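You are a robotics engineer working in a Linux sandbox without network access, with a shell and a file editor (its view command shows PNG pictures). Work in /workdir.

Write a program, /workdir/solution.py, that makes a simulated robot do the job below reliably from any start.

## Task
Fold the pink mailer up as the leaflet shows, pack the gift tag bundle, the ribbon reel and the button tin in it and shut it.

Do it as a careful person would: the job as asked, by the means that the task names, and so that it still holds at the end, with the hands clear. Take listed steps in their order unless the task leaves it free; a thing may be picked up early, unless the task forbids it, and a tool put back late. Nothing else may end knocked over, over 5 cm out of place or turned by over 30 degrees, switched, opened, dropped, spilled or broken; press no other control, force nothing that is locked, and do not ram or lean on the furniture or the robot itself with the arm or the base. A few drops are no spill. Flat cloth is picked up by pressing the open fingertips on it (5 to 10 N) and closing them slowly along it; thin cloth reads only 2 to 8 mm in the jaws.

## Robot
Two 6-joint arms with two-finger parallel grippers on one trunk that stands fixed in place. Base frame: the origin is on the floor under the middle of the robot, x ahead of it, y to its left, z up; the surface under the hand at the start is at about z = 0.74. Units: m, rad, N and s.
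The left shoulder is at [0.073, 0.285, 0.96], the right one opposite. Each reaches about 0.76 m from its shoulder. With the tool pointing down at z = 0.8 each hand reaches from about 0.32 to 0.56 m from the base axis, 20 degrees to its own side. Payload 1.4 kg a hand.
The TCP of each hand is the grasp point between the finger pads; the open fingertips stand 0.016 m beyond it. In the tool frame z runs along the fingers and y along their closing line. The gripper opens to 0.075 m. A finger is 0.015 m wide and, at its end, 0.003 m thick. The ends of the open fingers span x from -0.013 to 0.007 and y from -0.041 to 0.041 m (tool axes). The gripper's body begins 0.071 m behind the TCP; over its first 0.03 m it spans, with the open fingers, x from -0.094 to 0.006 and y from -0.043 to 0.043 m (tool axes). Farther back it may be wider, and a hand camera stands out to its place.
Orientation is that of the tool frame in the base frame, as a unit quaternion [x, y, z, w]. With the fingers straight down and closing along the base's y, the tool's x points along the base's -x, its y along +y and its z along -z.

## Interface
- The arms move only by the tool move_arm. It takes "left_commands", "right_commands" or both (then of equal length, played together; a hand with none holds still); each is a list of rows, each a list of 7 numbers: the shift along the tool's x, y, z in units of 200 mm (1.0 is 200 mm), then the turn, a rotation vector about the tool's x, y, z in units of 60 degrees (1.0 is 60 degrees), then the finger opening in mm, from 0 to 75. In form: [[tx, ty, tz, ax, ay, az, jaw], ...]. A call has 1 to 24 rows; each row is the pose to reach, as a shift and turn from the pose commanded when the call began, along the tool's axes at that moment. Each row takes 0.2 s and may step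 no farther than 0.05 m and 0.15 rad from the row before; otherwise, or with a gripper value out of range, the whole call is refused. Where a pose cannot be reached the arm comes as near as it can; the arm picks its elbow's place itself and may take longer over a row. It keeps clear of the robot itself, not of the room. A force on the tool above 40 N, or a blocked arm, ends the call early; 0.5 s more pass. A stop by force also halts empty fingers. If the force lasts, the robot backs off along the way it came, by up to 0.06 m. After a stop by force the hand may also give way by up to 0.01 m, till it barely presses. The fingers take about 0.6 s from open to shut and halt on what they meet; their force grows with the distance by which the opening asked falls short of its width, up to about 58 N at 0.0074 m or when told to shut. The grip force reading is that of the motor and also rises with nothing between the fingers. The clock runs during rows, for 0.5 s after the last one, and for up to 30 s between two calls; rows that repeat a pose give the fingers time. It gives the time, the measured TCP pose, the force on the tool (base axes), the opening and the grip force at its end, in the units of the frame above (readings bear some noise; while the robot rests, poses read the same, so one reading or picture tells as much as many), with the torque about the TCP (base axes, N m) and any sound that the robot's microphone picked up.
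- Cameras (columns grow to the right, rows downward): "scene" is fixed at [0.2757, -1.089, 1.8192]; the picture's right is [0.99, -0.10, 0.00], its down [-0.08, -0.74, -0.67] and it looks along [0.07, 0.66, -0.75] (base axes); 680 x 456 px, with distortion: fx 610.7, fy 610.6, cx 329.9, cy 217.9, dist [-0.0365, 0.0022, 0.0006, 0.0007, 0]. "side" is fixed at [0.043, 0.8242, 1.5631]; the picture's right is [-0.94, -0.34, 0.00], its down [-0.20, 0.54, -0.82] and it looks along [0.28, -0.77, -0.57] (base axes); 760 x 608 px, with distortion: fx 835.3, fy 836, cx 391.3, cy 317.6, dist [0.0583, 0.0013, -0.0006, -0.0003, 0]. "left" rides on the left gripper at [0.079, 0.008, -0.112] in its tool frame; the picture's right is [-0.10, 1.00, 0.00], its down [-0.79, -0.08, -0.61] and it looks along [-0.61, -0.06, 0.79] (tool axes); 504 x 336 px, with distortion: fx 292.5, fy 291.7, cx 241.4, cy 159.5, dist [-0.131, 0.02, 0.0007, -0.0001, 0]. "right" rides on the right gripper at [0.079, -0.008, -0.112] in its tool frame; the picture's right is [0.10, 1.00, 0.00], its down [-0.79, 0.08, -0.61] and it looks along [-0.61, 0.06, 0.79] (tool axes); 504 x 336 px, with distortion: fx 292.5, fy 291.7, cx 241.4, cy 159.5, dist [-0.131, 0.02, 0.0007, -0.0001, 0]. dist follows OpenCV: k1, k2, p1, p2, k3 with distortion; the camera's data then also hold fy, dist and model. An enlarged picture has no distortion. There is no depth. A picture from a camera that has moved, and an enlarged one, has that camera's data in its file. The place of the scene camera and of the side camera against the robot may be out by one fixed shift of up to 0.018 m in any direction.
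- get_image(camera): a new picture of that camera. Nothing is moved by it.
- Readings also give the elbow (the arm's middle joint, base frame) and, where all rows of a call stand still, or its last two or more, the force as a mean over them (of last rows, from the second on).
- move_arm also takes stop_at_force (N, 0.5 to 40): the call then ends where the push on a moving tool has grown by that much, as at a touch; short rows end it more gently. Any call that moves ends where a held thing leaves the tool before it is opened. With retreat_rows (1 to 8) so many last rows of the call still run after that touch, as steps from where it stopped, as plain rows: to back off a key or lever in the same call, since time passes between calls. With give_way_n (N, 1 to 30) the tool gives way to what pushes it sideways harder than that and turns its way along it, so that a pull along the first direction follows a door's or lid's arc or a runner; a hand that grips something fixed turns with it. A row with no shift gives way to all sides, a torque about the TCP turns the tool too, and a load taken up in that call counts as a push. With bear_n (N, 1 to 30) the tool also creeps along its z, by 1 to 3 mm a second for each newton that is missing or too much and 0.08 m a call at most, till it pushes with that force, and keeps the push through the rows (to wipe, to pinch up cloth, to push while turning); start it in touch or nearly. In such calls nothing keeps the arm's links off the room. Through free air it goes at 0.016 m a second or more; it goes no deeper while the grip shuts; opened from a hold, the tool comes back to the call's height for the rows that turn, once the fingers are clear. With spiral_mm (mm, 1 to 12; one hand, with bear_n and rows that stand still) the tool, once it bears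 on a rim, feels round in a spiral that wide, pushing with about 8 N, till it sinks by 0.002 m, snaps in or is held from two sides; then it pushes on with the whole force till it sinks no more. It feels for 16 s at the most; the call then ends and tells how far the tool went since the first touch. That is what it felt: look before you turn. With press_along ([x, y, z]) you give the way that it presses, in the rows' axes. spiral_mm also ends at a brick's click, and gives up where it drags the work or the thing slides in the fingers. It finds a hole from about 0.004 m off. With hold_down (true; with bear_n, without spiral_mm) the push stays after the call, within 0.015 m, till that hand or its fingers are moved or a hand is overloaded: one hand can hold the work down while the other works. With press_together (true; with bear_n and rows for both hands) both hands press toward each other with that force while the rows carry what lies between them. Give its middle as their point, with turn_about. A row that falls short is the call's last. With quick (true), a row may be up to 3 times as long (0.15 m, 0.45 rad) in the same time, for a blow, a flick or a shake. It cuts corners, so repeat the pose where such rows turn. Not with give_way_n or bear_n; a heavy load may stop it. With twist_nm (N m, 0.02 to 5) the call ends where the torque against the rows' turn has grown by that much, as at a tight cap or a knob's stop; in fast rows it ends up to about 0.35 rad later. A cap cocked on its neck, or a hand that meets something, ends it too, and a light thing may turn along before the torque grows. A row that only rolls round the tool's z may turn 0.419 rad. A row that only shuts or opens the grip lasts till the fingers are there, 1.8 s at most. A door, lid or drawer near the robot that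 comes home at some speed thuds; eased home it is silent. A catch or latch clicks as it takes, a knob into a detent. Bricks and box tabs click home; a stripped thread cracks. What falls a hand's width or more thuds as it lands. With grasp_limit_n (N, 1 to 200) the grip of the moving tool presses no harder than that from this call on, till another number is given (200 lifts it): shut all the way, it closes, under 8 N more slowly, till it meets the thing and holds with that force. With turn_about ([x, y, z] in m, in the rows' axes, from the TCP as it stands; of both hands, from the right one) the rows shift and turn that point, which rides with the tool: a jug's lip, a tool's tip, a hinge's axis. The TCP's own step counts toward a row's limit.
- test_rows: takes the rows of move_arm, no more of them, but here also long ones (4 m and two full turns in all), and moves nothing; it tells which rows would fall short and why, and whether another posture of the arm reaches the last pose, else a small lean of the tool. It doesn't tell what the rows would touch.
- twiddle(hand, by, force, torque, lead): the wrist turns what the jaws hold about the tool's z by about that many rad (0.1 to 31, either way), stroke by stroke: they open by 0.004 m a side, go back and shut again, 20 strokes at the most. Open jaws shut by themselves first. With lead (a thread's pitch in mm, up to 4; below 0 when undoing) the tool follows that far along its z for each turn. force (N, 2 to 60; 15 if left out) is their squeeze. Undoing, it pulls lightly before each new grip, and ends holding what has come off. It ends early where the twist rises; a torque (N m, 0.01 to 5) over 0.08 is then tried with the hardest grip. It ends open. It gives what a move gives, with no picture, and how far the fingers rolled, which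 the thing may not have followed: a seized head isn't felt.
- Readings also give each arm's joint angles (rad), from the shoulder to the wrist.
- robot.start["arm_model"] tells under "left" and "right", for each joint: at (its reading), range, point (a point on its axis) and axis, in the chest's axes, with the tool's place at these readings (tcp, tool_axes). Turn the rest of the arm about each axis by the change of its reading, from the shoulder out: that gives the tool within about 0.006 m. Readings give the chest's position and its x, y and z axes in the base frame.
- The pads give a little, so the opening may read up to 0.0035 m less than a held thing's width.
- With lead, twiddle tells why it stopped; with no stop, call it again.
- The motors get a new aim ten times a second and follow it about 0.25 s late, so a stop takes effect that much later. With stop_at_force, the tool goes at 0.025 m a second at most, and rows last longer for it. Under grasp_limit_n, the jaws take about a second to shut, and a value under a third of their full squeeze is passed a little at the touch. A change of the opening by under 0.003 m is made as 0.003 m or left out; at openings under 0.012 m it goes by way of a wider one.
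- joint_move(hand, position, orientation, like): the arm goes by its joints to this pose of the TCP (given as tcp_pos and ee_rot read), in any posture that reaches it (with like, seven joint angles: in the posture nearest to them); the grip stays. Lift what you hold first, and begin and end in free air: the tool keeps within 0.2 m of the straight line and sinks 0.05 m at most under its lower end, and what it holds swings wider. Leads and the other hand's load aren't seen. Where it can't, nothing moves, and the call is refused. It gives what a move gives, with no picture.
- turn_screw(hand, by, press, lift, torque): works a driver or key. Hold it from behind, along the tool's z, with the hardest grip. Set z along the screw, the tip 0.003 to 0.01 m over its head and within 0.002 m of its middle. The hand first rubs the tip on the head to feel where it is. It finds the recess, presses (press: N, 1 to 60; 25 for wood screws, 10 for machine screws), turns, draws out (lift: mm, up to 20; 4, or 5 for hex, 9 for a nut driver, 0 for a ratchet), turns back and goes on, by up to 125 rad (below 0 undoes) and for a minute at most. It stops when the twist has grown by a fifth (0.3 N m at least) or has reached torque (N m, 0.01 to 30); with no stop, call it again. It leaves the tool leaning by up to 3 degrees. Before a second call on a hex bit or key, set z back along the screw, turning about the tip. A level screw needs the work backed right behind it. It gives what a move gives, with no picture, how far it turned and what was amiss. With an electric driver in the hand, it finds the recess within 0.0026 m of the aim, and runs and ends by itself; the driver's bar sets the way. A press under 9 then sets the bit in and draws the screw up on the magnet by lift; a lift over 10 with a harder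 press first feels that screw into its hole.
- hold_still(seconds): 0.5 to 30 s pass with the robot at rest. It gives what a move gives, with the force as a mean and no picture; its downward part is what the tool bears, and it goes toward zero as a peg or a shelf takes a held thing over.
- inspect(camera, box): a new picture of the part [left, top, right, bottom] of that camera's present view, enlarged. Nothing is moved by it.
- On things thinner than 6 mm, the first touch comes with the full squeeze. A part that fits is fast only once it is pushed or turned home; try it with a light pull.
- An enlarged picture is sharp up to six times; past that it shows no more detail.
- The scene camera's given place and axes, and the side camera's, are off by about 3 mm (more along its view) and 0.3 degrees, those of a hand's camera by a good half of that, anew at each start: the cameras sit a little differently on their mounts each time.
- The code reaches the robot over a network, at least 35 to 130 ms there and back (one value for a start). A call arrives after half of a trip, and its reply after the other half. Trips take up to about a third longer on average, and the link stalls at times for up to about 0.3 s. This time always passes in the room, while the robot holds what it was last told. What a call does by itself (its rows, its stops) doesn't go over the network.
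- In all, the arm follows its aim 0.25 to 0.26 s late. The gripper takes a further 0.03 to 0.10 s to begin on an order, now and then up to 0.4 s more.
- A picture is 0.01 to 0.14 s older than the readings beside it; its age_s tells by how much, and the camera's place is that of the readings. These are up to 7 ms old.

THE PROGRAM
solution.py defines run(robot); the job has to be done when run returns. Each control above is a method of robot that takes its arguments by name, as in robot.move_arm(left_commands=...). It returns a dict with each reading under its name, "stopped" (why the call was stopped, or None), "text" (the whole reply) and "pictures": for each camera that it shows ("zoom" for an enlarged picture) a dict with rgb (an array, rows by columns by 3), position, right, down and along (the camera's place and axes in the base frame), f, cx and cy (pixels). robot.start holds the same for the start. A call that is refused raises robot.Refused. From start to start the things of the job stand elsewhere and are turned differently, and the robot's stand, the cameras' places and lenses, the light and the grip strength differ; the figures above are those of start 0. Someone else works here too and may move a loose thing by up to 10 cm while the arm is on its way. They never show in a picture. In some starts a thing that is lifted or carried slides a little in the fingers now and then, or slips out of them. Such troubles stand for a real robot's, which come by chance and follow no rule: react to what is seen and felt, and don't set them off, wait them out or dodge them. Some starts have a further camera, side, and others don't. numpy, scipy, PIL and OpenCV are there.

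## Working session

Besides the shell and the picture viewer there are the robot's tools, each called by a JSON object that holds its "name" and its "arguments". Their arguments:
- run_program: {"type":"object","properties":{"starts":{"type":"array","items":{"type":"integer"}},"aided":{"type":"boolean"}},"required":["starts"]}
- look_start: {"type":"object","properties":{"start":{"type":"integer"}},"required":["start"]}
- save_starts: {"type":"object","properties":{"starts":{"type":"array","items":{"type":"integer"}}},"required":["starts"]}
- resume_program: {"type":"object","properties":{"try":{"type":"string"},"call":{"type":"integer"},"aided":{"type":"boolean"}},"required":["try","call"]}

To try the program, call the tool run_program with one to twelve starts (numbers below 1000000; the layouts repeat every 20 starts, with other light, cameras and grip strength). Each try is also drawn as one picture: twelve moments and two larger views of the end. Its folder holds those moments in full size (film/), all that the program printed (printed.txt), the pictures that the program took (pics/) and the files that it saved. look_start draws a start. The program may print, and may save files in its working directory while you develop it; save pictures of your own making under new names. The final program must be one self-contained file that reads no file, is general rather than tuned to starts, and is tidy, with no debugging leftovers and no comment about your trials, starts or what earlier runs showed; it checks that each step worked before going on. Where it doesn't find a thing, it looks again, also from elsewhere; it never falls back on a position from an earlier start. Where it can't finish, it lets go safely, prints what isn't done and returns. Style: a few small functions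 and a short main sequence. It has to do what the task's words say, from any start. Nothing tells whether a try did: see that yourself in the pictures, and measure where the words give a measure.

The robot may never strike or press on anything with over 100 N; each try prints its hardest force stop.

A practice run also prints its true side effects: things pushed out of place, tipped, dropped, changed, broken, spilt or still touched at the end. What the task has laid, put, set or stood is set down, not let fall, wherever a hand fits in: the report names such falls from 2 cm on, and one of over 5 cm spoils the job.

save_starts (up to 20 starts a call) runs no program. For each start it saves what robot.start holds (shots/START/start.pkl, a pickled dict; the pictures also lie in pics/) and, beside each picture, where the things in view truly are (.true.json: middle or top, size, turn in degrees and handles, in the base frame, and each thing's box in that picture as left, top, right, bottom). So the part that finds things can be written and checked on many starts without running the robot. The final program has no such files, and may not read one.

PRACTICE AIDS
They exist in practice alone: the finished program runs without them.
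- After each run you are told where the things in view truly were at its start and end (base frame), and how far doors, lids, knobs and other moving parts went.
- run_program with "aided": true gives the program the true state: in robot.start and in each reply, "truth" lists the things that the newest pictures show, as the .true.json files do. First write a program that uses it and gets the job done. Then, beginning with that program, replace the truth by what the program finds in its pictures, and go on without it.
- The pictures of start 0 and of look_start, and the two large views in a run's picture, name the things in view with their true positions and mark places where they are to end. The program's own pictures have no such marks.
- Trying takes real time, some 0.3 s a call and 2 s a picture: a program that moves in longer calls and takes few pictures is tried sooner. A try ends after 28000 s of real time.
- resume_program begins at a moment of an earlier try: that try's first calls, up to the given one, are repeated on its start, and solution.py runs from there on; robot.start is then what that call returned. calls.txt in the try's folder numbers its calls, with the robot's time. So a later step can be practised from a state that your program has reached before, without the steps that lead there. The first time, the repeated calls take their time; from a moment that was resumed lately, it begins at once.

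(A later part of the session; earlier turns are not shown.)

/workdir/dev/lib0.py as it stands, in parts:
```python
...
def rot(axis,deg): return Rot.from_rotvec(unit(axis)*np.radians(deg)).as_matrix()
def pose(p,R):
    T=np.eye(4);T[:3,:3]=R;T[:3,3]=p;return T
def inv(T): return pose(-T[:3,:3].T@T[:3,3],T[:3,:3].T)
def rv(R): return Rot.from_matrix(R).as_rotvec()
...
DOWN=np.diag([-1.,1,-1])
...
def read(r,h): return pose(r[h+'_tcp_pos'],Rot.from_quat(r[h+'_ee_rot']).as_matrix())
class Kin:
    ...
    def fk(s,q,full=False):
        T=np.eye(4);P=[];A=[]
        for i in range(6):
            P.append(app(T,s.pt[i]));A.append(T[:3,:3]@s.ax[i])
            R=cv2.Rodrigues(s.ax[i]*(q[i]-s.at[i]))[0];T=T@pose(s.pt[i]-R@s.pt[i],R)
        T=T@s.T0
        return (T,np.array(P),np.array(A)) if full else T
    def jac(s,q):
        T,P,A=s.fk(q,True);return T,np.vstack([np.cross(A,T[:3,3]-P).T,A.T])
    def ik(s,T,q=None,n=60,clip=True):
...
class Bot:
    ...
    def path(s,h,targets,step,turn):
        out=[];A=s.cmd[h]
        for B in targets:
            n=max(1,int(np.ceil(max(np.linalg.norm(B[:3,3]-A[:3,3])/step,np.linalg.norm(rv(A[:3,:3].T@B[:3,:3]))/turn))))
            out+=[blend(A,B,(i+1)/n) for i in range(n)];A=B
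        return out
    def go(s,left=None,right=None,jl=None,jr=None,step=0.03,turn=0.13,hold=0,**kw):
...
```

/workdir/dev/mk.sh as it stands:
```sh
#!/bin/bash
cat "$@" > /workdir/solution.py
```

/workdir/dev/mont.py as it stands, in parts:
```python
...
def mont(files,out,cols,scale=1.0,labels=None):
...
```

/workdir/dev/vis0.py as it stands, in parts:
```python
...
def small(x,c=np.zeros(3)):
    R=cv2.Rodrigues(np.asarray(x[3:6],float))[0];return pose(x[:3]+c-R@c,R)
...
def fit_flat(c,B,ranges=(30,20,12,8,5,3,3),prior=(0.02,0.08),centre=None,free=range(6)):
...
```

View /workdir/v/a.png

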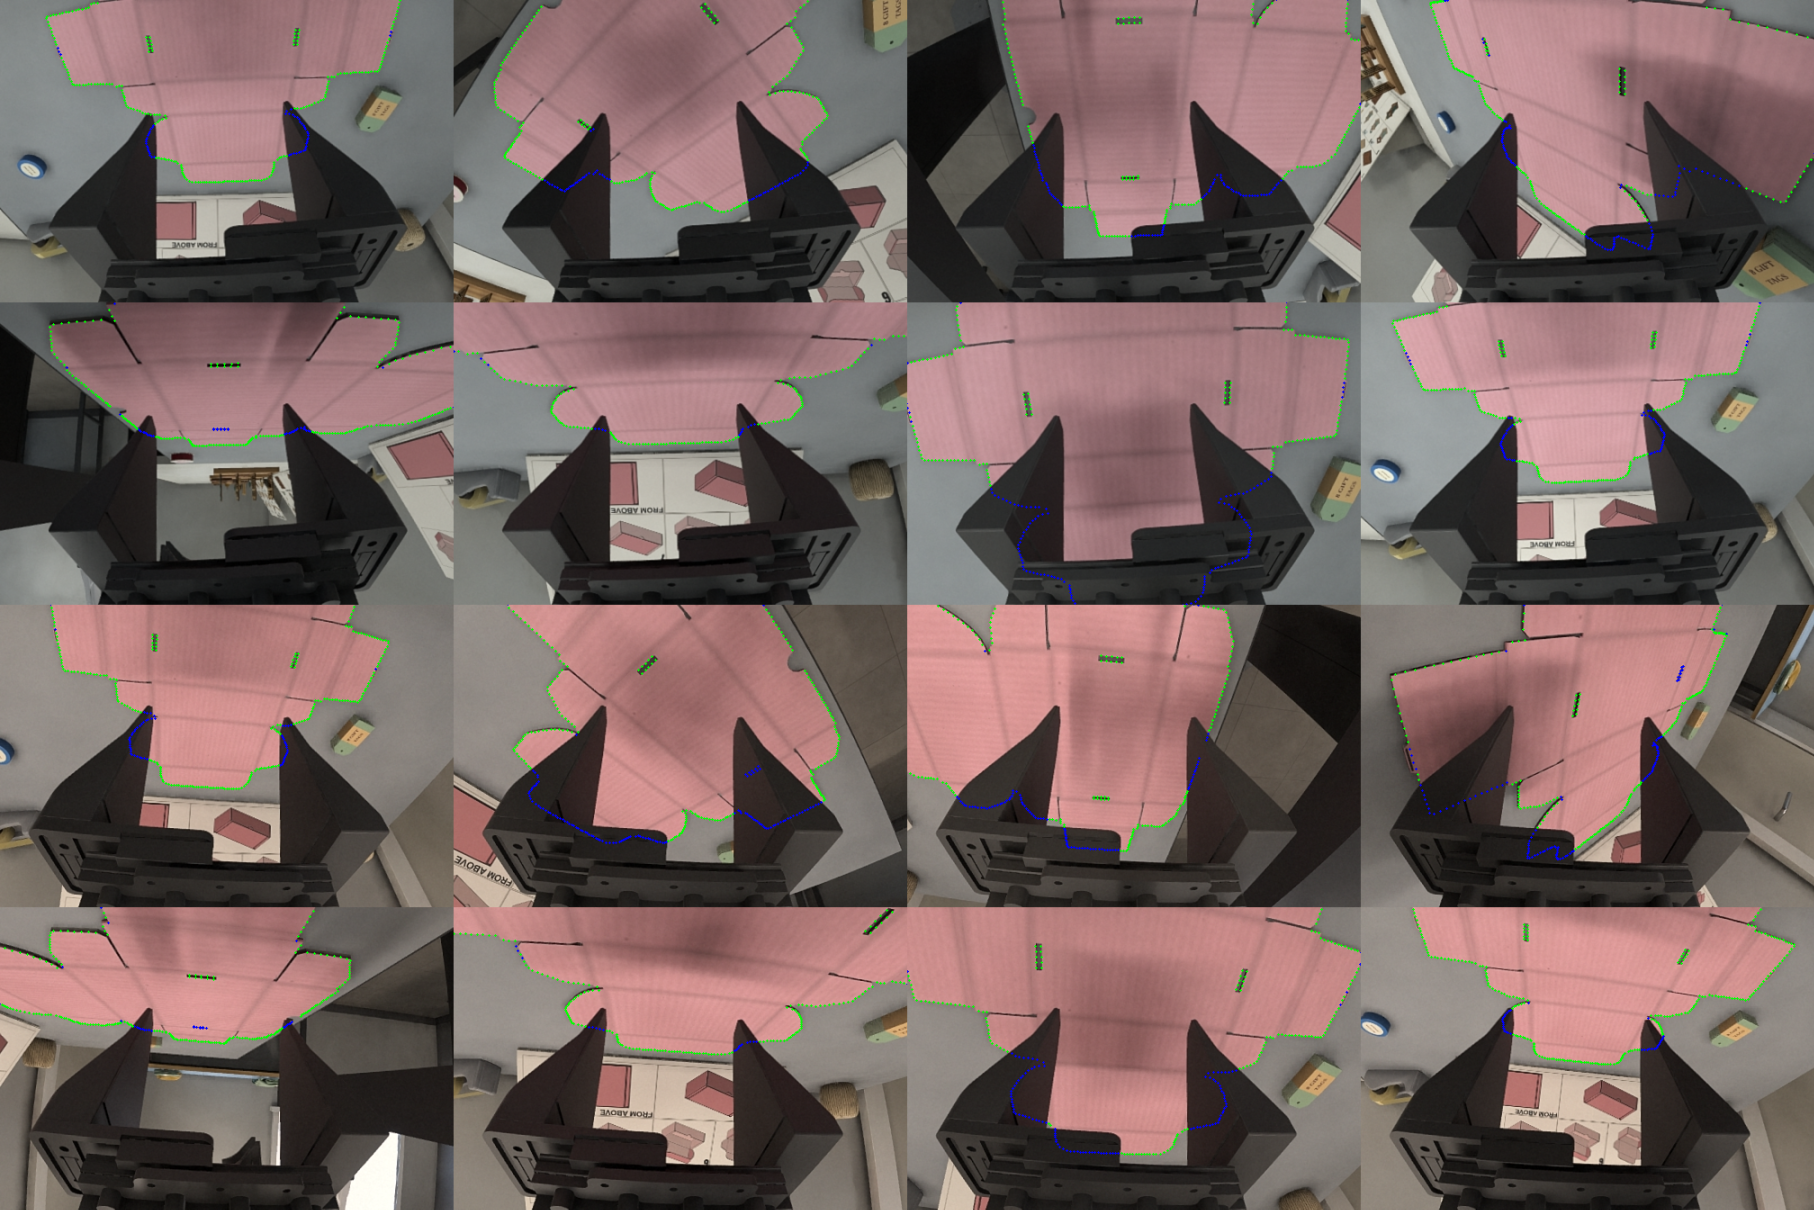

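```bash
cd /workdir; cat > dev/a4.py <<'E'
exec(open('dev/lib0.py').read());exec(open('dev/vis0.py').read())
from scipy.optimize import least_squares
np.set_printoptions(suppress=True,linewidth=150)
B,out=pickle.load(open('runs/004_start19/e1.pkl','rb'))
st=pickle.load(open('shots/19/start.pkl','rb'))
K={h:Kin(st['arm_model'][h]) for h in('left','right')}
D={h:[] for h in K}
for o in out:
    if o[0] in K:
        h=o[0];c=o[1];T=read(o[2],h);B2,good,r=fit_flat(c,B,centre=T[:3,3]);Tt=B@inv(B2)@T
        q=np.array(o[2][h+'_joint angles'])[[0,1,3,4,5,6]]
        F=K[h].fk(q);q2,_=K[h].ik(T,q);qt,_=K[h].ik(Tt,q2,clip=False);qc,_=K[h].ik(o[3],q2,clip=False)
        print(h,'fk-read',((F-T)[:3,3]*1e3).round(1),np.degrees(rv(F[:3,:3]@T[:3,:3].T)).round(2),'dq true',np.degrees(qt-q2).round(2),'cmd-q',np.degrees(qc-q2).round(2))
        D[h].append((q2,Tt))
for h in K:
  for mode in (0,1,2):
    def res(x):
        r=[]
        for q,Tt in D[h]:
            F=K[h].fk(q+x[:6])
            if mode>=1: F=F@small(x[6:12])
            if mode>=2: F=small(x[12:18],B[:3,3])@F
            r+=[*((Tt-F)[:3,3]*1e3),*(np.degrees(rv(Tt[:3,:3]@F[:3,:3].T))*3)]
        return np.r_[r,x[6:9]/.003,x[9:12]/.05,x[12:15]/.002,x[15:]/.01]
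    s=least_squares(res,np.zeros(18));R=s.fun[:48].reshape(8,6)
    print(h,mode,np.degrees(s.x[:6]).round(2),(s.x[6:9]*1e3).round(1),np.degrees(s.x[9:12]).round(2),(s.x[12:15]*1e3).round(1),np.degrees(s.x[15:]).round(2),'rms',R[:,:3].std().round(2),(R[:,3:].std()/3).round(2))
  print((R/[1,1,1,3,3,3]).round(1))
E
python3 dev/a4.py
```

```text
left fk-read [0.1 0.1 0.5] [-0.06  0.01  0.04] dq true [ 1.32 -1.42  1.48 -1.63  2.68  4.48] cmd-q [ 0.35  1.09 -0.99  1.1   0.98  0.99]
left fk-read [0.1 0.2 0.1] [-0.09  0.04  0.02] dq true [ 1.43 -1.45  1.54 -1.6   2.62  4.39] cmd-q [-0.54  1.27  0.79 -0.95  0.81 -1.01]
left fk-read [0.  0.3 0.1] [ 0.1  -0.02  0.03] dq true [ 1.04 -1.17  1.37 -1.68  2.58  4.36] cmd-q [ 0.44 -1.59  0.4  -0.67  0.89 -0.97]
left fk-read [-0.2  0.4 -0.3] [0.01 0.04 0.02] dq true [ 0.67 -1.59  1.88 -2.01  2.58  3.39] cmd-q [-0.46  1.21  0.55 -1.16 -1.23  0.82]
left fk-read [ 0.2 -0.3  0. ] [ 0.04  0.06 -0.1 ] dq true [ 0.27 -1.59  2.07 -2.46  2.5   3.84] cmd-q [ 0.5  -1.32  0.52 -0.72 -0.3  -1.18]
left fk-read [ 0.4 -0.2  0.1] [-0.04 -0.07  0.03] dq true [ 1.15 -1.01  1.52 -1.78  2.98  3.86] cmd-q [ 0.43  1.52 -0.92  0.75  1.12  0.67]
left fk-read [-0.1  0.2  0.2] [ 0.06 -0.01  0.  ] dq true [ 1.1  -1.49  2.37 -2.73  2.59  4.11] cmd-q [ -0.83   7.62 -10.98  10.59  -3.44  -2.52]
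left fk-read [ 0.5 -0.1  0.4] [ 0.01 -0.15  0.01] dq true [ 1.42 -1.16  1.2  -1.24  2.79  4.55] cmd-q [-1.61  4.5  -8.28  6.91 -2.32 -1.12]
right fk-read [-0.3 -0.1 -0.5] [-0.06  0.03  0.03] dq true [ 1.1  -2.02  3.02 -3.03  0.95 -0.89] cmd-q [  2.34  21.35 -38.7   19.36   1.     3.13]
right fk-read [ 0.1  0.3 -0.4] [ 0.05 -0.06  0.01] dq true [ 1.28 -1.46  2.3  -2.41  0.96 -0.88] cmd-q [  1.62   7.82 -15.1    5.8    0.91   1.13]
right fk-read [ 0.   0.2 -0.1] [ 0.03  0.13 -0.03] dq true [ 0.92 -1.25  2.06 -2.43  0.92 -0.98] cmd-q [  2.44   6.63 -14.05   5.39   0.79   0.97]
right fk-read [0.2 0.3 0.2] [ 0.09 -0.07  0.09] dq true [ 0.5  -1.65  2.29 -2.37  0.77 -2.02] cmd-q [ 3.82  1.   -3.57 -3.48  0.73  6.12]
right fk-read [-0.3 -0.  -0.1] [-0.01  0.02  0.03] dq true [ 0.42 -1.72  1.91 -1.91  0.93 -1.68] cmd-q [ 4.44  1.94 -4.52 -2.19  2.6   3.26]
right fk-read [-0.2 -0.1 -0.4] [-0.13  0.07 -0.02] dq true [ 0.97 -1.21  1.85 -2.02  1.22 -1.15] cmd-q [  2.13   8.96 -14.34   8.05   1.56   2.53]
right fk-read [-0.7  0.2 -0. ] [-0.02  0.11  0.02] dq true [ 1.08 -4.36  7.84 -5.88  1.16 -0.94] cmd-q [ -0.75   5.19   0.    11.02 -13.64  -3.44]
right fk-read [ 0.   0.  -0.2] [-0.01  0.01 -0.  ] dq true [ 1.27 -1.18  1.56 -1.67  1.06 -0.89] cmd-q [ -5.07  38.59 -75.47  47.07 -14.26  -2.76]
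left 0 [ 1.03 -1.31  1.59 -1.86  2.6   4.02] [0. 0. 0.] [0. 0. 0.] [0. 0. 0.] [0. 0. 0.] rms 1.45 0.26
left 1 [ 0.9  -0.79  1.34 -2.05  2.33  4.03] [ 1.5 -0.2 -2.5] [-0.35 -0.14  0.16] [0. 0. 0.] [0. 0. 0.] rms 1.07 0.22
left 2 [ 0.68 -0.07  0.27 -1.37  2.16  3.73] [ 0.8 -0.4 -2.6] [-0.1  -0.02  0.3 ] [-1.8  0.6 -0.2] [ 0.19 -0.54  0.33] rms 0.71 0.15
[[-0.2  0.2  0.8 -0.1 -0.1  0.1]
 [-1.  -1.5  0.9 -0.1  0.1 -0.1]
 [ 0.3 -0.1 -0.1 -0.   0.1  0.2]
 [-0.2 -0.5 -0.1  0.1 -0.1 -0.3]
 [ 0.3  0.8  0.2  0.   0.   0.4]
 [ 0.6  1.3 -0.6  0.   0.  -0.1]
 [ 0.3 -0.7 -1.6 -0.  -0.3 -0.2]
 [-0.6  0.5  0.5  0.1  0.1  0.1]]
right 0 [ 0.93 -1.46  2.13 -2.41  0.92 -1.26] [0. 0. 0.] [0. 0. 0.] [0. 0. 0.] [0. 0. 0.] rms 1.37 0.22
right 1 [ 0.86 -1.    1.77 -2.46  0.77 -1.34] [ 1.3 -0.  -2.2] [ 0.16 -0.14  0.02] [0. 0. 0.] [0. 0. 0.] rms 1.1 0.23
right 2 [ 0.59 -0.5   1.07 -2.22  0.39 -1.53] [ 0.6  0.1 -2. ] [-0.06  0.03 -0.05] [-1.6 -1.5  0.2] [-0.34 -0.52 -0.17] rms 0.74 0.18
[[ 0.4  0.1  0.7  0.2 -0.1 -0.1]
 [-1.9  1.2 -0.5 -0.1  0.1  0.1]
 [ 0.1 -0.1 -1.  -0.   0.1 -0.1]
 [-0.1 -0.3 -0.5 -0.   0.   0.3]
 [ 1.  -0.7  1.  -0.   0.1 -0.2]
 [ 0.9 -0.7 -0.2 -0.2  0.1 -0.2]
 [-0.4  0.8  0.   0.2 -0.6  0.1]
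 [-0.4 -0.7  0.6 -0.2  0.2  0. ]]
```

```bash
cd /workdir
cat > dev/e3.py <<'E'
def run(robot):
    b=Bot(robot);rs=np.random.RandomState(1);log=[]
    K={h:Kin(robot.start['arm_model'][h]) for h in('left','right')}
    Q=lambda r,h:K[h].ik(read(r,h),np.array(r[h+'_joint angles'])[[0,1,3,4,5,6]],clip=False)[0]
    for P,tilt in(([0.35,0.2,0.86],0),([0.5,0.2,0.86],30),([0.25,0.25,0.86],10)):
        q0={h:K[h].ik(pose(np.array(P)*[1,sg,1],rot([0,1,0],-tilt)@DOWN))[0] for h,sg in(('left',1),('right',-1))}
        b.go(left=K['left'].fk(q0['left']),right=K['right'].fk(q0['right']))
        x={h:np.zeros(6) for h in K}
        for i in range(60):
            for h in K: x[h]=0.8*x[h]+np.radians(rs.randn(6)*rs.choice([0.5,1.5,3]))
            b.go(left=K['left'].fk(q0['left']+x['left']),right=K['right'].fk(q0['right']+x['right']),step=rs.choice([0.004,0.01,0.03]))
            e={h:dict(c=q0[h]+x[h],q=Q(b.r,h),j=b.r[h+'_joint angles'],f=b.r[h+'_contact_force'],t=b.r['clock']) for h in K}
            if i%3==0:
                r=robot.hold_still(seconds=1.5)
                for h in K:e[h]['q2']=Q(r,h)
            log.append(e)
    pickle.dump(log,open('e1.pkl','wb'))
    print(b.r['text'])
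    b.go(left=pose([0.35,0.2,0.86],rot([0,1,0],60)@DOWN))
    print(b.r['text'][-400:],b.r.keys())
E
dev/mk.sh dev/lib0.py dev/e3.py
```

```text
(no output)
```

{"name": "run_program", "arguments": {"starts": [8]}}

```text
start 8: the program ran to its end; ended at 378 s after 244 calls; force stops 0; side effects: none; picture: runs/006_start8/film.png
truly, at the start (base frame, m): pink mailer middle [0.397, -0.025, 0.741], turned -80.0 degrees; gift tag bundle middle [0.633, 0.28, 0.748], turned -7.0 degrees; pink mailer inside top [0.401, -0.024, 0.743], turned -80.0 degrees; ribbon reel middle [0.592, -0.249, 0.748], turned -82.0 degrees; button tin middle [0.41, -0.328, 0.748], turned -14.0 degrees; cage door middle [0.433, -0.643, 0.8], turned -90.0 degrees; cage side middle [0.493, -0.643, 0.8], turned -90.0 degrees; pink mailer left front ear middle [0.302, 0.072, 0.741], turned to -0.0 degrees (shut 90.0, open 0.0); pink mailer left wall top middle [0.37, 0.122, 0.741], turned to -0.0 degrees (shut 90.0, open 0.0); pink mailer left outer wall middle [0.376, 0.093, 0.741], turned to -0.0 degrees (shut 90.0, open 0.0); pink mailer left inner wall middle [0.365, 0.151, 0.741], turned to 0.0 degrees (shut 90.0, open 0.0); pink mailer front wall middle [0.32, -0.039, 0.741], turned to 0.0 degrees (shut 90.0, open 0.0); cage side middle [0.553, -0.643, 0.8], turned -90.0 degrees; slotted stand middle [0.523, -0.643, 0.749], turned -90.0 degrees; pink mailer left back ear middle [0.452, 0.099, 0.741], turned to 0.0 degrees (shut 90.0, open 0.0); pink mailer back wall middle [0.474, -0.011, 0.741], turned to -0.0 degrees (shut 90.0, open 0.0)
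truly, at the end (base frame, m): pink mailer middle [0.397, -0.025, 0.741], turned -80.0 degrees; gift tag bundle middle [0.633, 0.28, 0.748], turned -7.0 degrees; pink mailer inside top [0.401, -0.024, 0.743], turned -80.0 degrees; ribbon reel middle [0.592, -0.249, 0.748], turned -82.0 degrees; button tin middle [0.41, -0.328, 0.748], turned -14.0 degrees; pink mailer right front ear middle [0.341, -0.149, 0.741], turned to -0.0 degrees (shut 90.0, open 0.0); pink mailer left inner wall middle [0.365, 0.151, 0.741], turned to 0.0 degrees (shut 90.0, open 0.0); pink mailer left wall top middle [0.37, 0.122, 0.741], turned to -0.0 degrees (shut 90.0, open 0.0); pink mailer right inner wall middle [0.429, -0.201, 0.741], turned to 0.0 degrees (shut 90.0, open 0.0); pink mailer right wall top middle [0.424, -0.173, 0.741], turned to -0.0 degrees (shut 90.0, open 0.0); pink mailer right outer wall middle [0.418, -0.143, 0.741], turned to -0.0 degrees (shut 90.0, open 0.0); pink mailer left outer wall middle [0.376, 0.093, 0.741], turned to -0.0 degrees (shut 90.0, open 0.0); pink mailer left front ear middle [0.302, 0.072, 0.741], turned to -0.0 degrees (shut 90.0, open 0.0); pink mailer left back ear middle [0.452, 0.099, 0.741], turned to 0.0 degrees (shut 90.0, open 0.0); pink mailer front wall middle [0.32, -0.039, 0.741], turned to 0.0 degrees (shut 90.0, open 0.0); pink mailer right back ear middle [0.492, -0.122, 0.741], turned to 0.0 degrees (shut 90.0, open 0.0)
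truly, parts that move: pink mailer left front ear turns from 90 (shut) to 0 (open) degrees: -0 at the start, -0 to -0 on the way, -0 at the end; pink mailer left wall top turns from 90 (shut) to 0 (open) degrees: -0 at the start, -0 to -0 on the way, -0 at the end; pink mailer left outer wall turns from 90 (shut) to 0 (open) degrees: -0 at the start, -0 to -0 on the way, -0 at the end; pink mailer left inner wall turns from 90 (shut) to 0 (open) degrees: 0 at the start, 0 to 0 on the way, 0 at the end; pink mailer front wall turns from 90 (shut) to 0 (open) degrees: 0 at the start, 0 to 0 on the way, 0 at the end; pink mailer left back ear turns from 90 (shut) to 0 (open) degrees: 0 at the start, 0 to 0 on the way, 0 at the end; pink mailer back wall turns from 90 (shut) to 0 (open) degrees: -0 at the start, -0 to -0 on the way, -0 at the end; pink mailer right front ear turns from 90 (shut) to 0 (open) degrees: -0 at the start, -0 to -0 on the way, -0 at the end
clock: 375.9
left_tcp_pos: [0.2566, 0.2468, 0.8739]
left_ee_rot: [0.024, 0.993, -0.013, 0.115]
left_contact_force: [1.0, 1.1, 0.0]
left_wrist_torque: [0.04, -0.15, -0.02]
left_finger_gap: 0.075
left_gripper_force: 0.0
left_joint angles: [0.243, -0.232, 0.0, 2.447, 0.698, 1.595, 0.192]
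left_elbow: [0.0201, 0.3099, 1.217]
right_tcp_pos: [0.3058, -0.213, 0.8854]
right_ee_rot: [0.074, 0.967, 0.122, 0.213]
right_contact_force: [1.0, -0.8, -4.5]
right_wrist_torque: [0.14, -0.09, -0.01]
right_finger_gap: 0.075
right_gripper_force: 0.0
right_joint angles: [0.204, -0.258, 0.0, 2.48, 0.435, 1.457, 0.384]
right_elbow: [0.0141, -0.3101, 1.215]
left joints allow a turn about the tool's z of: [2.443, -1.92]
right joints allow a turn about the tool's z of: [1.745, -2.618]
chest position: [-0.0, -0.0, 0.96]
chest axes: [[1.0, 0.0, 0.0], [0.0, 1.0, 0.0], [0.0, 0.0, 1.0]]
14]
right_contact_force: [0.9, -1.4, -4.5]
right_wrist_torque: [0.13, -0.1, -0.02]
right_finger_gap: 0.075
right_gripper_force: 0.0
right_joint angles: [0.208, -0.258, 0.0, 2.478, 0.435, 1.463, 0.384]
right_elbow: [0.0141, -0.3101, 1.215]
left joints allow a turn about the tool's z of: [2.269, -1.92]
chest position: [-0.0, -0.0, 0.96]
chest axes: [[1.0, 0.0, 0.0], [0.0, 1.0, 0.0], [0.0, 0.0, 1.0]] dict_keys(['stopped', 'text', 'clock', 'left_tcp_pos', 'left_ee_rot', 'left_contact_force', 'left_wrist_torque', 'left_finger_gap', 'left_gripper_force', 'left_joint angles', 'left_elbow', 'left hand out of reach, approached as far as the arm can', 'right_tcp_pos', 'right_ee_rot', 'right_contact_force', 'right_wrist_torque', 'right_finger_gap', 'right_gripper_force', 'right_joint angles', 'right_elbow', "left joints allow a turn about the tool's z of", 'chest position', 'chest axes', 'pictures'])
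```

```bash
cd /workdir; cat > dev/plot.py <<'E'
import numpy as np,cv2
def scat(series,W=400,H=300,title='',xl=None,yl=None,line=False):
    im=np.full((H,W,3),255,np.uint8);X=np.concatenate([s[0] for s in series]);Y=np.concatenate([s[1] for s in series])
    xl=xl or (X.min(),X.max()+1e-9);yl=yl or (Y.min(),Y.max()+1e-9)
    f=lambda x,y:(int(35+(x-xl[0])/(xl[1]-xl[0])*(W-45)),int(H-20-(y-yl[0])/(yl[1]-yl[0])*(H-40)))
    for t in np.linspace(0,1,5):
        x=xl[0]+t*(xl[1]-xl[0]);y=yl[0]+t*(yl[1]-yl[0])
        cv2.line(im,f(x,yl[0]),f(x,yl[1]),(220,220,220));cv2.line(im,f(xl[0],y),f(xl[1],y),(220,220,220))
        cv2.putText(im,'%.3g'%x,(f(x,0)[0]-12,H-5),0,.35,0);cv2.putText(im,'%.3g'%y,(0,f(0,y)[1]+3),0,.35,0)
    for s,c in zip(series,[(0,0,255),(255,0,0),(0,160,0),(0,160,200),(200,0,200),(0,0,0)]*5):
        p=[f(x,y) for x,y in zip(*s)]
        for a in p: cv2.circle(im,a,2,c,-1)
        if line: cv2.polylines(im,[np.array(p)],False,c)
    cv2.putText(im,title,(40,12),0,.45,0);return im
E
cat > dev/a5.py <<'E'
import pickle,numpy as np,sys;sys.path.insert(0,'dev')
from plot import *;from mont import mont
L=pickle.load(open('runs/006_start8/e1.pkl','rb'));ims=[]
for h in('left','right'):
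    c=np.degrees([e[h]['c'] for e in L]);q=np.degrees([e[h]['q'] for e in L]);qp=np.degrees([e[h].get('q2',e[h]['q']) for e in L])
    for j in range(6):
        x=c[1:,j]-qp[:-1,j];y=c[1:,j]-q[1:,j]
        ims.append(scat([(x[a:a+58],y[a:a+58]) for a in(0,60,120)],title=f'{h} J{j+1}',xl=(-6,6),yl=(-2,2)))
    print(h,'creep',np.abs(qp-q)[::3].mean(0).round(2),np.abs(qp-q)[::3].max(0).round(2))
mont(ims,'v/a.png',4,1)
E
python3 dev/a5.py
```

```text
left creep [0.05 0.05 0.07 0.11 0.1  0.14] [0.17 0.32 0.24 0.59 0.43 0.65]
right creep [0.05 0.04 0.07 0.07 0.11 0.11] [0.29 0.23 0.42 0.52 0.89 0.98]
```

View /workdir/v/a.png

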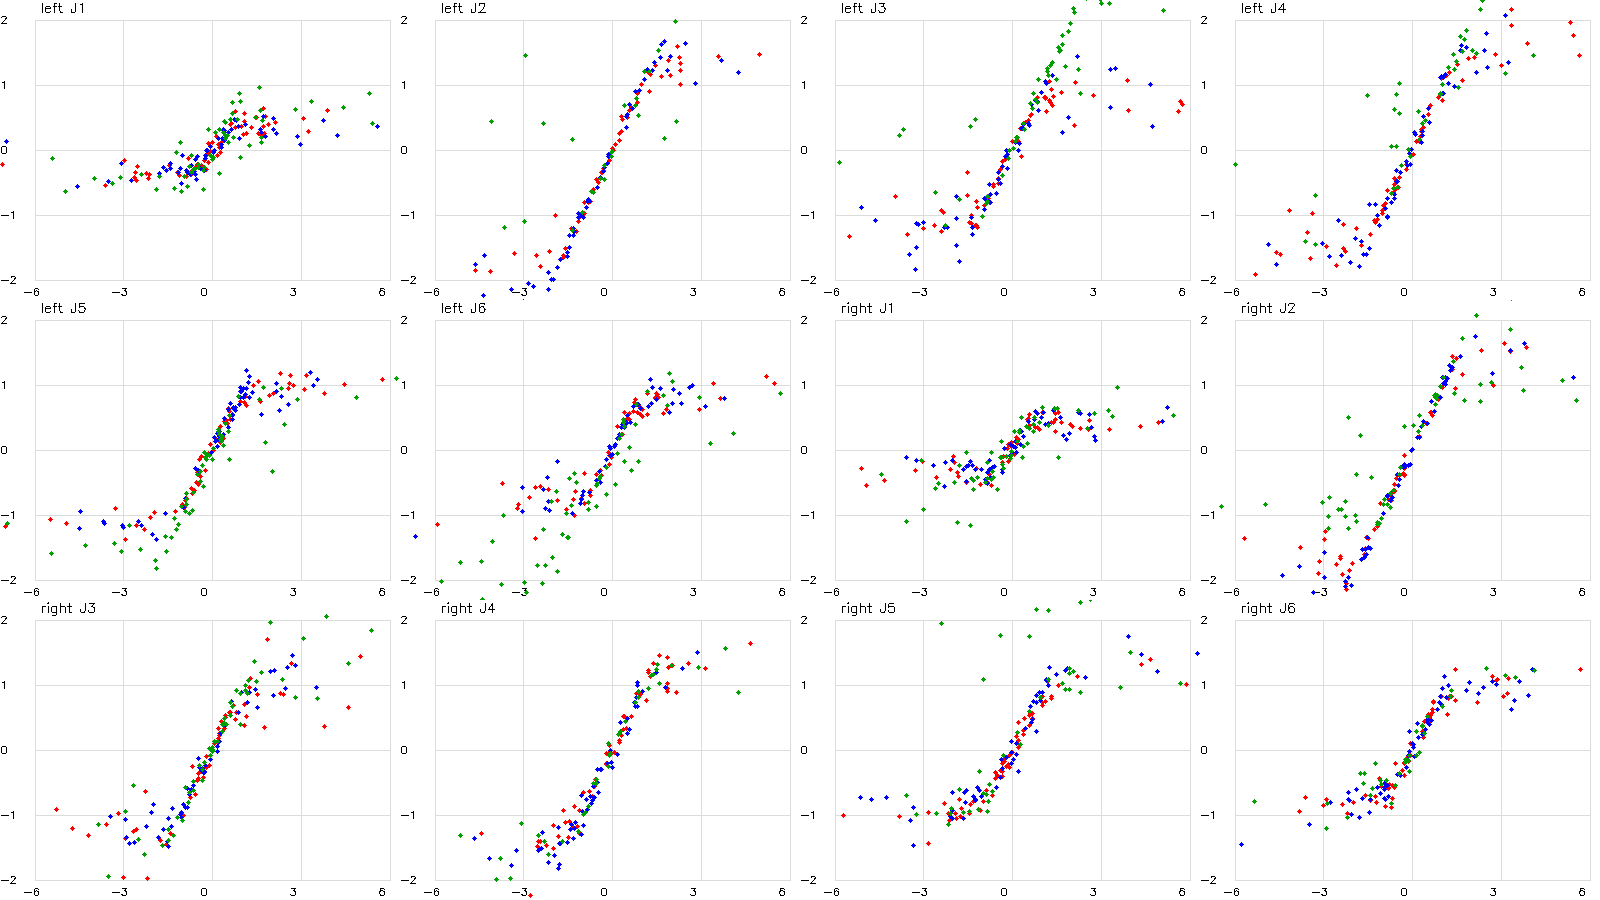

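```bash
cd /workdir; cat > dev/a6.py <<'E'
exec(open('dev/lib0.py').read())
np.set_printoptions(suppress=True,linewidth=150)
L=pickle.load(open('runs/006_start8/e1.pkl','rb'));st=pickle.load(open('shots/8/start.pkl','rb'))
for h in('left','right'):
    K=Kin(st['arm_model'][h]);A=[];b=[]
    for e in L[:120]:
        e=e[h];T,J=K.jac(e['q']);M=-np.linalg.inv(J.T)[:3]
        A.append(np.c_[M*(e['c']-e['q']),M]);b.append(e['f'])
    A=np.vstack(A);b=np.concatenate(b);x=np.linalg.lstsq(A,b,rcond=None)[0];print(h,x.round(2),(A@x-b).std(),b.std())
    print(np.array([np.array(e[h]['j'])[[0,1,3,4,5,6]]-e[h]['q'] for e in L]).std(0)*57.3)
print(K.pt,K.ax)
E
python3 dev/a6.py; ls -la --time-style=full-iso runs/006_start8 | head; stat -c %y dev/e3.py
```

```text
left [36.83 35.4  32.13  4.03  6.37  5.59 -0.4   0.05  0.06  0.09  0.07  0.39] 0.9314916615917332 2.3535072167163205
[0.0460942  0.05915138 0.0645787  0.07307901 0.05752507 0.06237562]
right [38.47 36.31 34.25  2.97 -3.04  3.34 -0.39 -0.62 -0.6  -0.56  0.19  0.39] 1.0154003349509535 2.632842649431725
[0.0440024  0.05822887 0.06463652 0.07367206 0.06051827 0.07000186]
[[ 0.06   -0.3     0.9191]
 [ 0.0748 -0.3135  0.96  ]
 [ 0.1501 -0.3827  1.2034]
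 [ 0.3358 -0.5531  1.1925]
 [ 0.3663 -0.5811  1.1196]
 [ 0.3376 -0.5554  1.0833]] [[ 0.          0.          1.        ]
 [ 0.67620902  0.73670982  0.        ]
 [ 0.67620902  0.73670982  0.        ]
 [ 0.67620902  0.73670982  0.        ]
 [-0.73647089  0.67597328 -0.02589898]
 [ 0.00999975 -0.0273993  -0.99957455]]
total 1672
drwxr-xr-x 4 agent agent    4096 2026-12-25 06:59:08.422282547 +0000 .
drwxr-xr-x 7 agent agent    4096 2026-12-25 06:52:47.130266464 +0000 ..
-rw-r--r-- 1 agent agent    5071 1970-01-01 00:00:00.000000000 +0000 calls.txt
-rw-r--r-- 1 agent agent  110915 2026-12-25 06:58:52.460445716 +0000 e1.pkl
drwxr-xr-x 2 agent agent    4096 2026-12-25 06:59:08.390282545 +0000 film
-rw-r--r-- 1 agent agent 1557682 1970-01-01 00:00:00.000000000 +0000 film.png
drwxr-xr-x 2 agent agent    4096 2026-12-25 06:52:47.682204556 +0000 pics
-rw-r--r-- 1 agent agent    1770 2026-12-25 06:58:53.860756918 +0000 printed.txt
-rw-r--r-- 1 agent agent    5615 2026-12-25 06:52:47.141011379 +0000 solution.py
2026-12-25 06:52:17.816099555 +0000
```

```bash
cd /workdir
cat > dev/core.py <<'E'
import numpy as np
import cv2
import pickle, time

np.set_printoptions(suppress=True, linewidth=170, precision=2)
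X, Y, Z = np.eye(3)
SIDES = ('left', 'right')


def unit(v):
    v = np.asarray(v, float)
    return v / np.linalg.norm(v)


def expm(v):
    return cv2.Rodrigues(np.asarray(v, float))[0]


def logm(R):
    return cv2.Rodrigues(np.ascontiguousarray(R[:3, :3]))[0].ravel()


def rot(axis, deg):
    return expm(unit(axis) * np.radians(deg))


def pose(p=(0, 0, 0), R=np.eye(3)):
    T = np.eye(4)
    T[:3, :3], T[:3, 3] = R, p
    return T


def inv(T):
    return pose(-T[:3, :3].T @ T[:3, 3], T[:3, :3].T)


def app(T, p):
    return np.asarray(p, float) @ T[:3, :3].T + T[:3, 3]


def about(point, R):
    return pose(point - R @ point, R)


def nudge(x, centre=np.zeros(3)):
    return pose(x[:3]) @ about(centre, expm(x[3:6]))


def blend(A, B, s):
    return pose(A[:3, 3] + s * (B[:3, 3] - A[:3, 3]), A[:3, :3] @ expm(s * logm(inv(A) @ B)))


def gap(A, B):
    return np.linalg.norm(B[:3, 3] - A[:3, 3]), np.linalg.norm(logm(inv(A) @ B))


def divide(A, targets, step, turn):
    out = []
    for B in targets:
        d, a = gap(A, B)
        n = max(1, int(np.ceil(max(d / step, a / turn) - 1e-6)))
        out += [blend(A, B, (i + 1) / n) for i in range(n)]
        A = B
    return out


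def quat_matrix(q):
    q = unit(q)
    return expm(unit(q[:3]) * 2 * np.arccos(np.clip(q[3], -1, 1)))


class Failed(Exception):
    pass


JOINTS = [0, 1, 3, 4, 5, 6]
STIFF = np.array([80., 80, 80, 10, 10, 10])
TIP = pose([0, 0, 0.016])


class Arm:
    def __init__(self, start, side):
        m = start['arm_model'][side]
        chest = np.array(start['chest position'])
        self.side, self.sign = side, 1 if side == 'left' else -1
        self.zero = np.array(m['at'])[JOINTS]
        self.range = np.array(m['range'])[JOINTS]
        self.points = np.array(m['point'])[JOINTS] + chest
        self.axes = np.array([unit(m['axis'][j]) for j in JOINTS])
        self.home = pose(np.array(m['tcp']) + chest, expm(logm(np.array(m['tool_axes']).T)))
        self.offset = np.zeros(6)
        self.mount = np.eye(4)
        self.lag = np.radians([0.4, 1.45, 1.05, 1.3, 1.0, 0.85]) * np.array([[-1], [1]])
        self.jaw = 1000 * start[side + '_finger_gap']
        self.update(start)
        self.cmd, self.qc = self.read.copy(), self.q.copy()
        self.goal = self.tip()

    def update(self, reply):
        s = self.side
        self.read = pose(reply[s + '_tcp_pos'], quat_matrix(reply[s + '_ee_rot']))
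        self.q = np.array(reply[s + '_joint angles'])[JOINTS]
        self.q = (self.q + self.ik(self.read, self.q, limits=False)[0]) / 2
        self.force = np.array(reply[s + '_contact_force'])
        self.width = 1000 * reply[s + '_finger_gap']

    def chain(self, q):
        T, P, A = np.eye(4), [], []
        for p, a, d in zip(self.points, self.axes, q - self.zero):
            P.append(app(T, p))
            A.append(T[:3, :3] @ a)
            T = T @ about(p, expm(a * d))
        return T @ self.home, np.array(P), np.array(A)

    def fk(self, q):
        return self.chain(q)[0]

    def ik(self, T, q, limits=True):
        w = np.array([1, 1, 1, .2, .2, .2])
        for _ in range(50):
            C, P, A = self.chain(q)
            e = np.r_[T[:3, 3] - C[:3, 3], logm(T[:3, :3] @ C[:3, :3].T)] * w
            if np.linalg.norm(e) < 5e-5:
                break
            J = np.vstack([np.cross(A, C[:3, 3] - P).T, A.T]) * w[:, None]
            d = np.linalg.solve(J.T @ J + 2e-5 * np.eye(6), J.T @ e)
            q = q + d * min(1, 0.4 / np.abs(d).max())
            if limits:
                q = np.clip(q, self.range[:, 0] + 0.07, self.range[:, 1] - 0.07)
        return q, np.linalg.norm(e)

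    def tip(self, q=None):
        return self.fk((self.q if q is None else q) + self.offset) @ TIP

    def solve(self, T, q=None):
        q, e = self.ik(T @ inv(TIP), (self.q if q is None else q) + self.offset)
        return q - self.offset, e

    def plan(self, path, push):
        """Joint commands that carry the fingertip along path despite the joints' friction."""
        out, q, at = [], self.q, self.q.copy()
        for T, F in zip(path, push):
            q, e = self.solve(T, q)
            if e > 0.004:
                raise Failed('%s hand cannot reach %s' % (self.side, T[:3, 3]) + ' %s %s' % (np.degrees(q), e))
            s = np.clip((q - at) / np.radians(0.2), -1, 1)
            load = np.zeros(6)
            if F is not None:
                _, P, A = self.chain(q)
                load = np.cross(A, T[:3, 3] - P) @ F / STIFF
            lead = self.lag.mean(0) + s * (self.lag[1] - self.lag[0]) / 2
            at = np.where(np.abs(s) == 1, q, at)
            out.append(q + lead + load)
        self.want, self.way = q, s
        return out


class Rig:
    def __init__(self, robot):
        self.robot = robot
        self.arms = [Arm(robot.start, s) for s in SIDES]
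        self.reply = robot.start

    def play(self, commands, jaws=None, **options):
        """Sends joint commands {arm: [q, ...]} of equal length as rows."""
        arms = list(commands)
        n = len(commands[arms[0]])
        rows, last = [], {a: a.cmd for a in arms}
        for i in range(n):
            T = {a: a.fk(commands[a][i]) for a in arms}
            k = max(int(max(np.divide(gap(last[a], T[a]), (0.049, 0.147)))) + 1 for a in arms)
            rows += [{a: (blend(last[a], T[a], (j + 1) / k), jaws[a][i] if jaws and a in jaws else a.jaw) for a in arms} for j in range(k)]
            last = T
        for i in range(0, len(rows), 24):
            part = rows[i:i + 24]
            call = {a.side + '_commands': [[*map(float, (inv(a.cmd) @ r[a][0])[:3, 3] / 0.2), *map(float, logm(inv(a.cmd) @ r[a][0]) / np.radians(60)),
                                            float(np.clip(r[a][1], 0, 75))] for r in part] for a in arms}
            self.reply = self.robot.move_arm(**call, **options)
            for a in self.arms:
                a.update(self.reply)
            for a in arms:
                a.cmd, a.jaw = part[-1][a]
                a.qc = commands[a][-1]
            short = [(k, v) for k, v in self.reply.items() if 'out of reach' in k]
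            if self.reply['stopped'] or short:
                print('STOP', self.reply['stopped'], short)
                for a in arms:
                    if self.reply['stopped'] or any(k.startswith(a.side) for k, v in short):
                        a.cmd, a.qc = a.read.copy(), a.q.copy()
                return False
        return True

    def move(self, paths, step=0.035, turn=0.12, jaw=None, push=None, free=False, wait=0, **options):
        dense = {a: divide(a.goal, p if isinstance(p, list) else [p], step, turn) for a, p in paths.items()}
        n = max(len(p) for p in dense.values())
        for a, p in dense.items():
            if len(p) < n:
                p = [a.goal] + p
                t = np.linspace(0, len(p) - 1, n + 1)[1:]
                dense[a] = [blend(p[min(int(s), len(p) - 2)], p[min(int(s), len(p) - 2) + 1], s - min(int(s), len(p) - 2)) for s in t]
        for a, j in (jaw or {}).items():
            a.jaw = j
        before = {a: a.q for a in dense}
        commands = {}
        for a, p in dense.items():
            F = (push or {}).get(a)
            commands[a] = a.plan(p, [F(T) if callable(F) else F for T in p])
            commands[a] += commands[a][-1:] * wait
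            a.goal = p[-1]
        ok = self.play(commands, **options)
        if ok and free:
            for a in dense:
                for j in np.flatnonzero((np.abs(a.way) == 1) & ((a.q - before[a]) * a.way > np.radians(0.3))):
                    k = int(a.way[j] > 0)
                    a.lag[k, j] += 0.35 * (a.qc[j] - a.q[j] - a.lag[k, j])
        return ok

    def settle(self, arms, tol=0.0012, tries=3):
        for _ in range(tries):
            off = [a for a in arms if gap(a.tip(), a.goal)[0] > tol]
            if not off:
                return
            commands = {}
            for a in off:
                e = a.solve(a.goal)[0] - a.q
                s = np.sign(e) * (np.abs(e) > np.radians(0.12))
                held = a.qc - a.q
                lag = np.where(s > 0, np.maximum(a.lag[1], held), np.minimum(a.lag[0], held))
                commands[a] = [np.where(s != 0, a.q + 0.8 * e + lag, a.q + 0.6 * held + 0.4 * a.lag.mean(0))]
            self.play(commands)


def project(cam, P):
    V = (np.asarray(P, float) - cam['position']) @ np.array([cam['right'], cam['down'], cam['along']]).T
    x, y = V[..., 0] / V[..., 2], V[..., 1] / V[..., 2]
    if 'dist' in cam:
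        k1, k2, p1, p2, k3 = cam['dist']
        r = x * x + y * y
        g = 1 + k1 * r + k2 * r * r + k3 * r ** 3
        x, y = x * g + 2 * p1 * x * y + p2 * (r + 2 * x * x), y * g + p1 * (r + 2 * y * y) + 2 * p2 * x * y
    return np.stack([cam['f'] * x + cam['cx'], cam.get('fy', cam['f']) * y + cam['cy']], -1)


DOWN = np.diag([-1., 1, -1])
small = nudge
E
cat > dev/dbg.py <<'E'
from scipy.optimize import least_squares
def hand(p,yaw=0,lean=0,toward=0):
    """box-frame tip pose (mm). yaw: turn about the vertical; then the tool leans so it points 'toward' (deg azimuth) by lean."""
    d=rot(Z,toward)@X
    return pose(np.array(p,float)/1000,rot(np.cross(d,Z),lean)@rot(Z,yaw)@DOWN)
def truth_box(r):
    m=[t for t in r['truth'] if t['name']=='pink mailer']
    return pose([*m[0]['centre'][:2],0.74],rot(Z,m[0]['yaw']+90)) if m else None
def short(n): return ''.join(w[0].upper() if w in('left','right') else w[:2] for w in n.split()[2:] if w not in('wall',))
def angles(r): return {short(t['name']):t['now'] for t in r['truth'] if 'now' in t and 'mailer' in t['name']}
def snap(rig,B,label='',cam='scene',box=((-.11,.2),(-.2,.2),(0,.12))):
    c=rig.robot.start0['pictures'][cam] if hasattr(rig,'nostart') else rig.cams[cam]
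    u=project(c,app(B,[[a,b,z] for a in box[0] for b in box[1] for z in box[2]]));H,W=c['shape']
    r=rig.robot.inspect(camera=cam,box=[int(max(0,u[:,0].min())),int(max(0,u[:,1].min())),int(min(W,u[:,0].max())),int(min(H,u[:,1].max()))])
    s=''
    if 'truth' in r:
        m=[t for t in r['truth'] if t['name']=='pink mailer']
        if m: s='box %s yaw %.0f tilt %s '%((app(inv(B),m[0]['centre'])*1000).round(0),m[0]['yaw']+90-np.degrees(logm(B)[2]),m[0]['tilt'])
        s+=' '.join('%s=%.0f'%kv for kv in sorted(angles(r).items()) if abs(kv[1])>0.6)
    print('[%s] t=%.0f'%(label,rig.reply['clock']),s)
    return r
def where(rig,B,a,label=''):
    print('  ',label,a.side[0],'tip',(app(inv(B),a.tip()[:3,3])*1000).round(1),'err',(B[:3,:3].T@(a.tip()-a.goal)[:3,3]*1000).round(1),'F',(B[:3,:3].T@a.force).round(1),'w%.1f'%a.width)
def save(rig,name,**kw):
    pickle.dump(dict(arms=rig.arms,cams=rig.cams,n=getattr(rig.robot,'_n',None),**kw),open(name+'.pkl','wb'))
E
cat > dev/e4.py <<'E'
def run(robot):
    rig=Rig(robot);L,R=rig.arms;B=truth_box(robot.start)
    rig.cams={k:{**{a:b for a,b in v.items() if a!='rgb'},'shape':v['rgb'].shape[:2]} for k,v in robot.start['pictures'].items()}
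    D={L:[],R:[]}
    for p,yaw,lean in(([-20,110,110],-20,0),([-20,130,60],0,40),([0,110,70],-80,10)):
        rig.move({a:B@hand(np.array(p)*[1,a.sign,1],yaw*a.sign,lean,-90*a.sign) for a in rig.arms},free=True)
        for a in rig.arms:
            where(rig,B,a)
            c=robot.get_image(camera=a.side)['pictures'][a.side]
            B2,good,r=fit_flat(c,B,centre=a.read[:3,3]);D[a].append((a.q,B@inv(B2)@a.read));print(good.sum())
    for a in rig.arms:
        s=least_squares(lambda x:np.concatenate([np.r_[(T-a.fk(q+x))[:3,3]*1e3,logm(inv(T)@a.fk(q+x))*100] for q,T in D[a]]+[x*10]),np.zeros(6))
        a.offset=s.x;print(np.degrees(s.x),s.fun.std());a.goal=a.tip()
    rig.move({L:B@hand([-70,0,30],-20,20,-90),R:B@hand([-72,-155,30],0,45,90)},jaw={L:0,R:0},free=True)
    where(rig,B,L);where(rig,B,R);rig.settle([L,R]);where(rig,B,L);where(rig,B,R)
    for z in(10,6,3,0,-3):
        rig.move({L:B@hand([-70,0,z+3],-20,20,-90),R:B@hand([-72,-155,z],0,45,90)},step=0.01);where(rig,B,L);where(rig,B,R)
    rig.move({L:B@hand([-70,0,3],-20,20,-90)},push={L:-8*Z});where(rig,B,L)
    snap(rig,B,'down')
    for v in(-145,-140,-135,-130):
        rig.move({R:B@hand([-72,v,0],0,45,90)},step=0.003,push={R:-2*Z});where(rig,B,R)
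    snap(rig,B,'edge',box=((-.11,0),(-.2,-.07),(0,.05)))
    for ang in(10,20,35,50,70,90):
        r=40;rig.move({R:B@hand([-72,-90-r*np.cos(np.radians(ang)),1.5+r*np.sin(np.radians(ang))],0,45,90)},step=0.004);where(rig,B,R)
        snap(rig,B,ang,box=((-.11,0),(-.2,-.07),(0,.05)))
    rig.move({R:B@hand([-72,-150,60],0,45,90)})
    snap(rig,B,'rel',box=((-.11,0),(-.2,-.07),(0,.05)))
    save(rig,'s',B=B)
E
dev/mk.sh dev/core.py dev/vis0.py dev/dbg.py dev/e4.py
```

```text
(no output)
```

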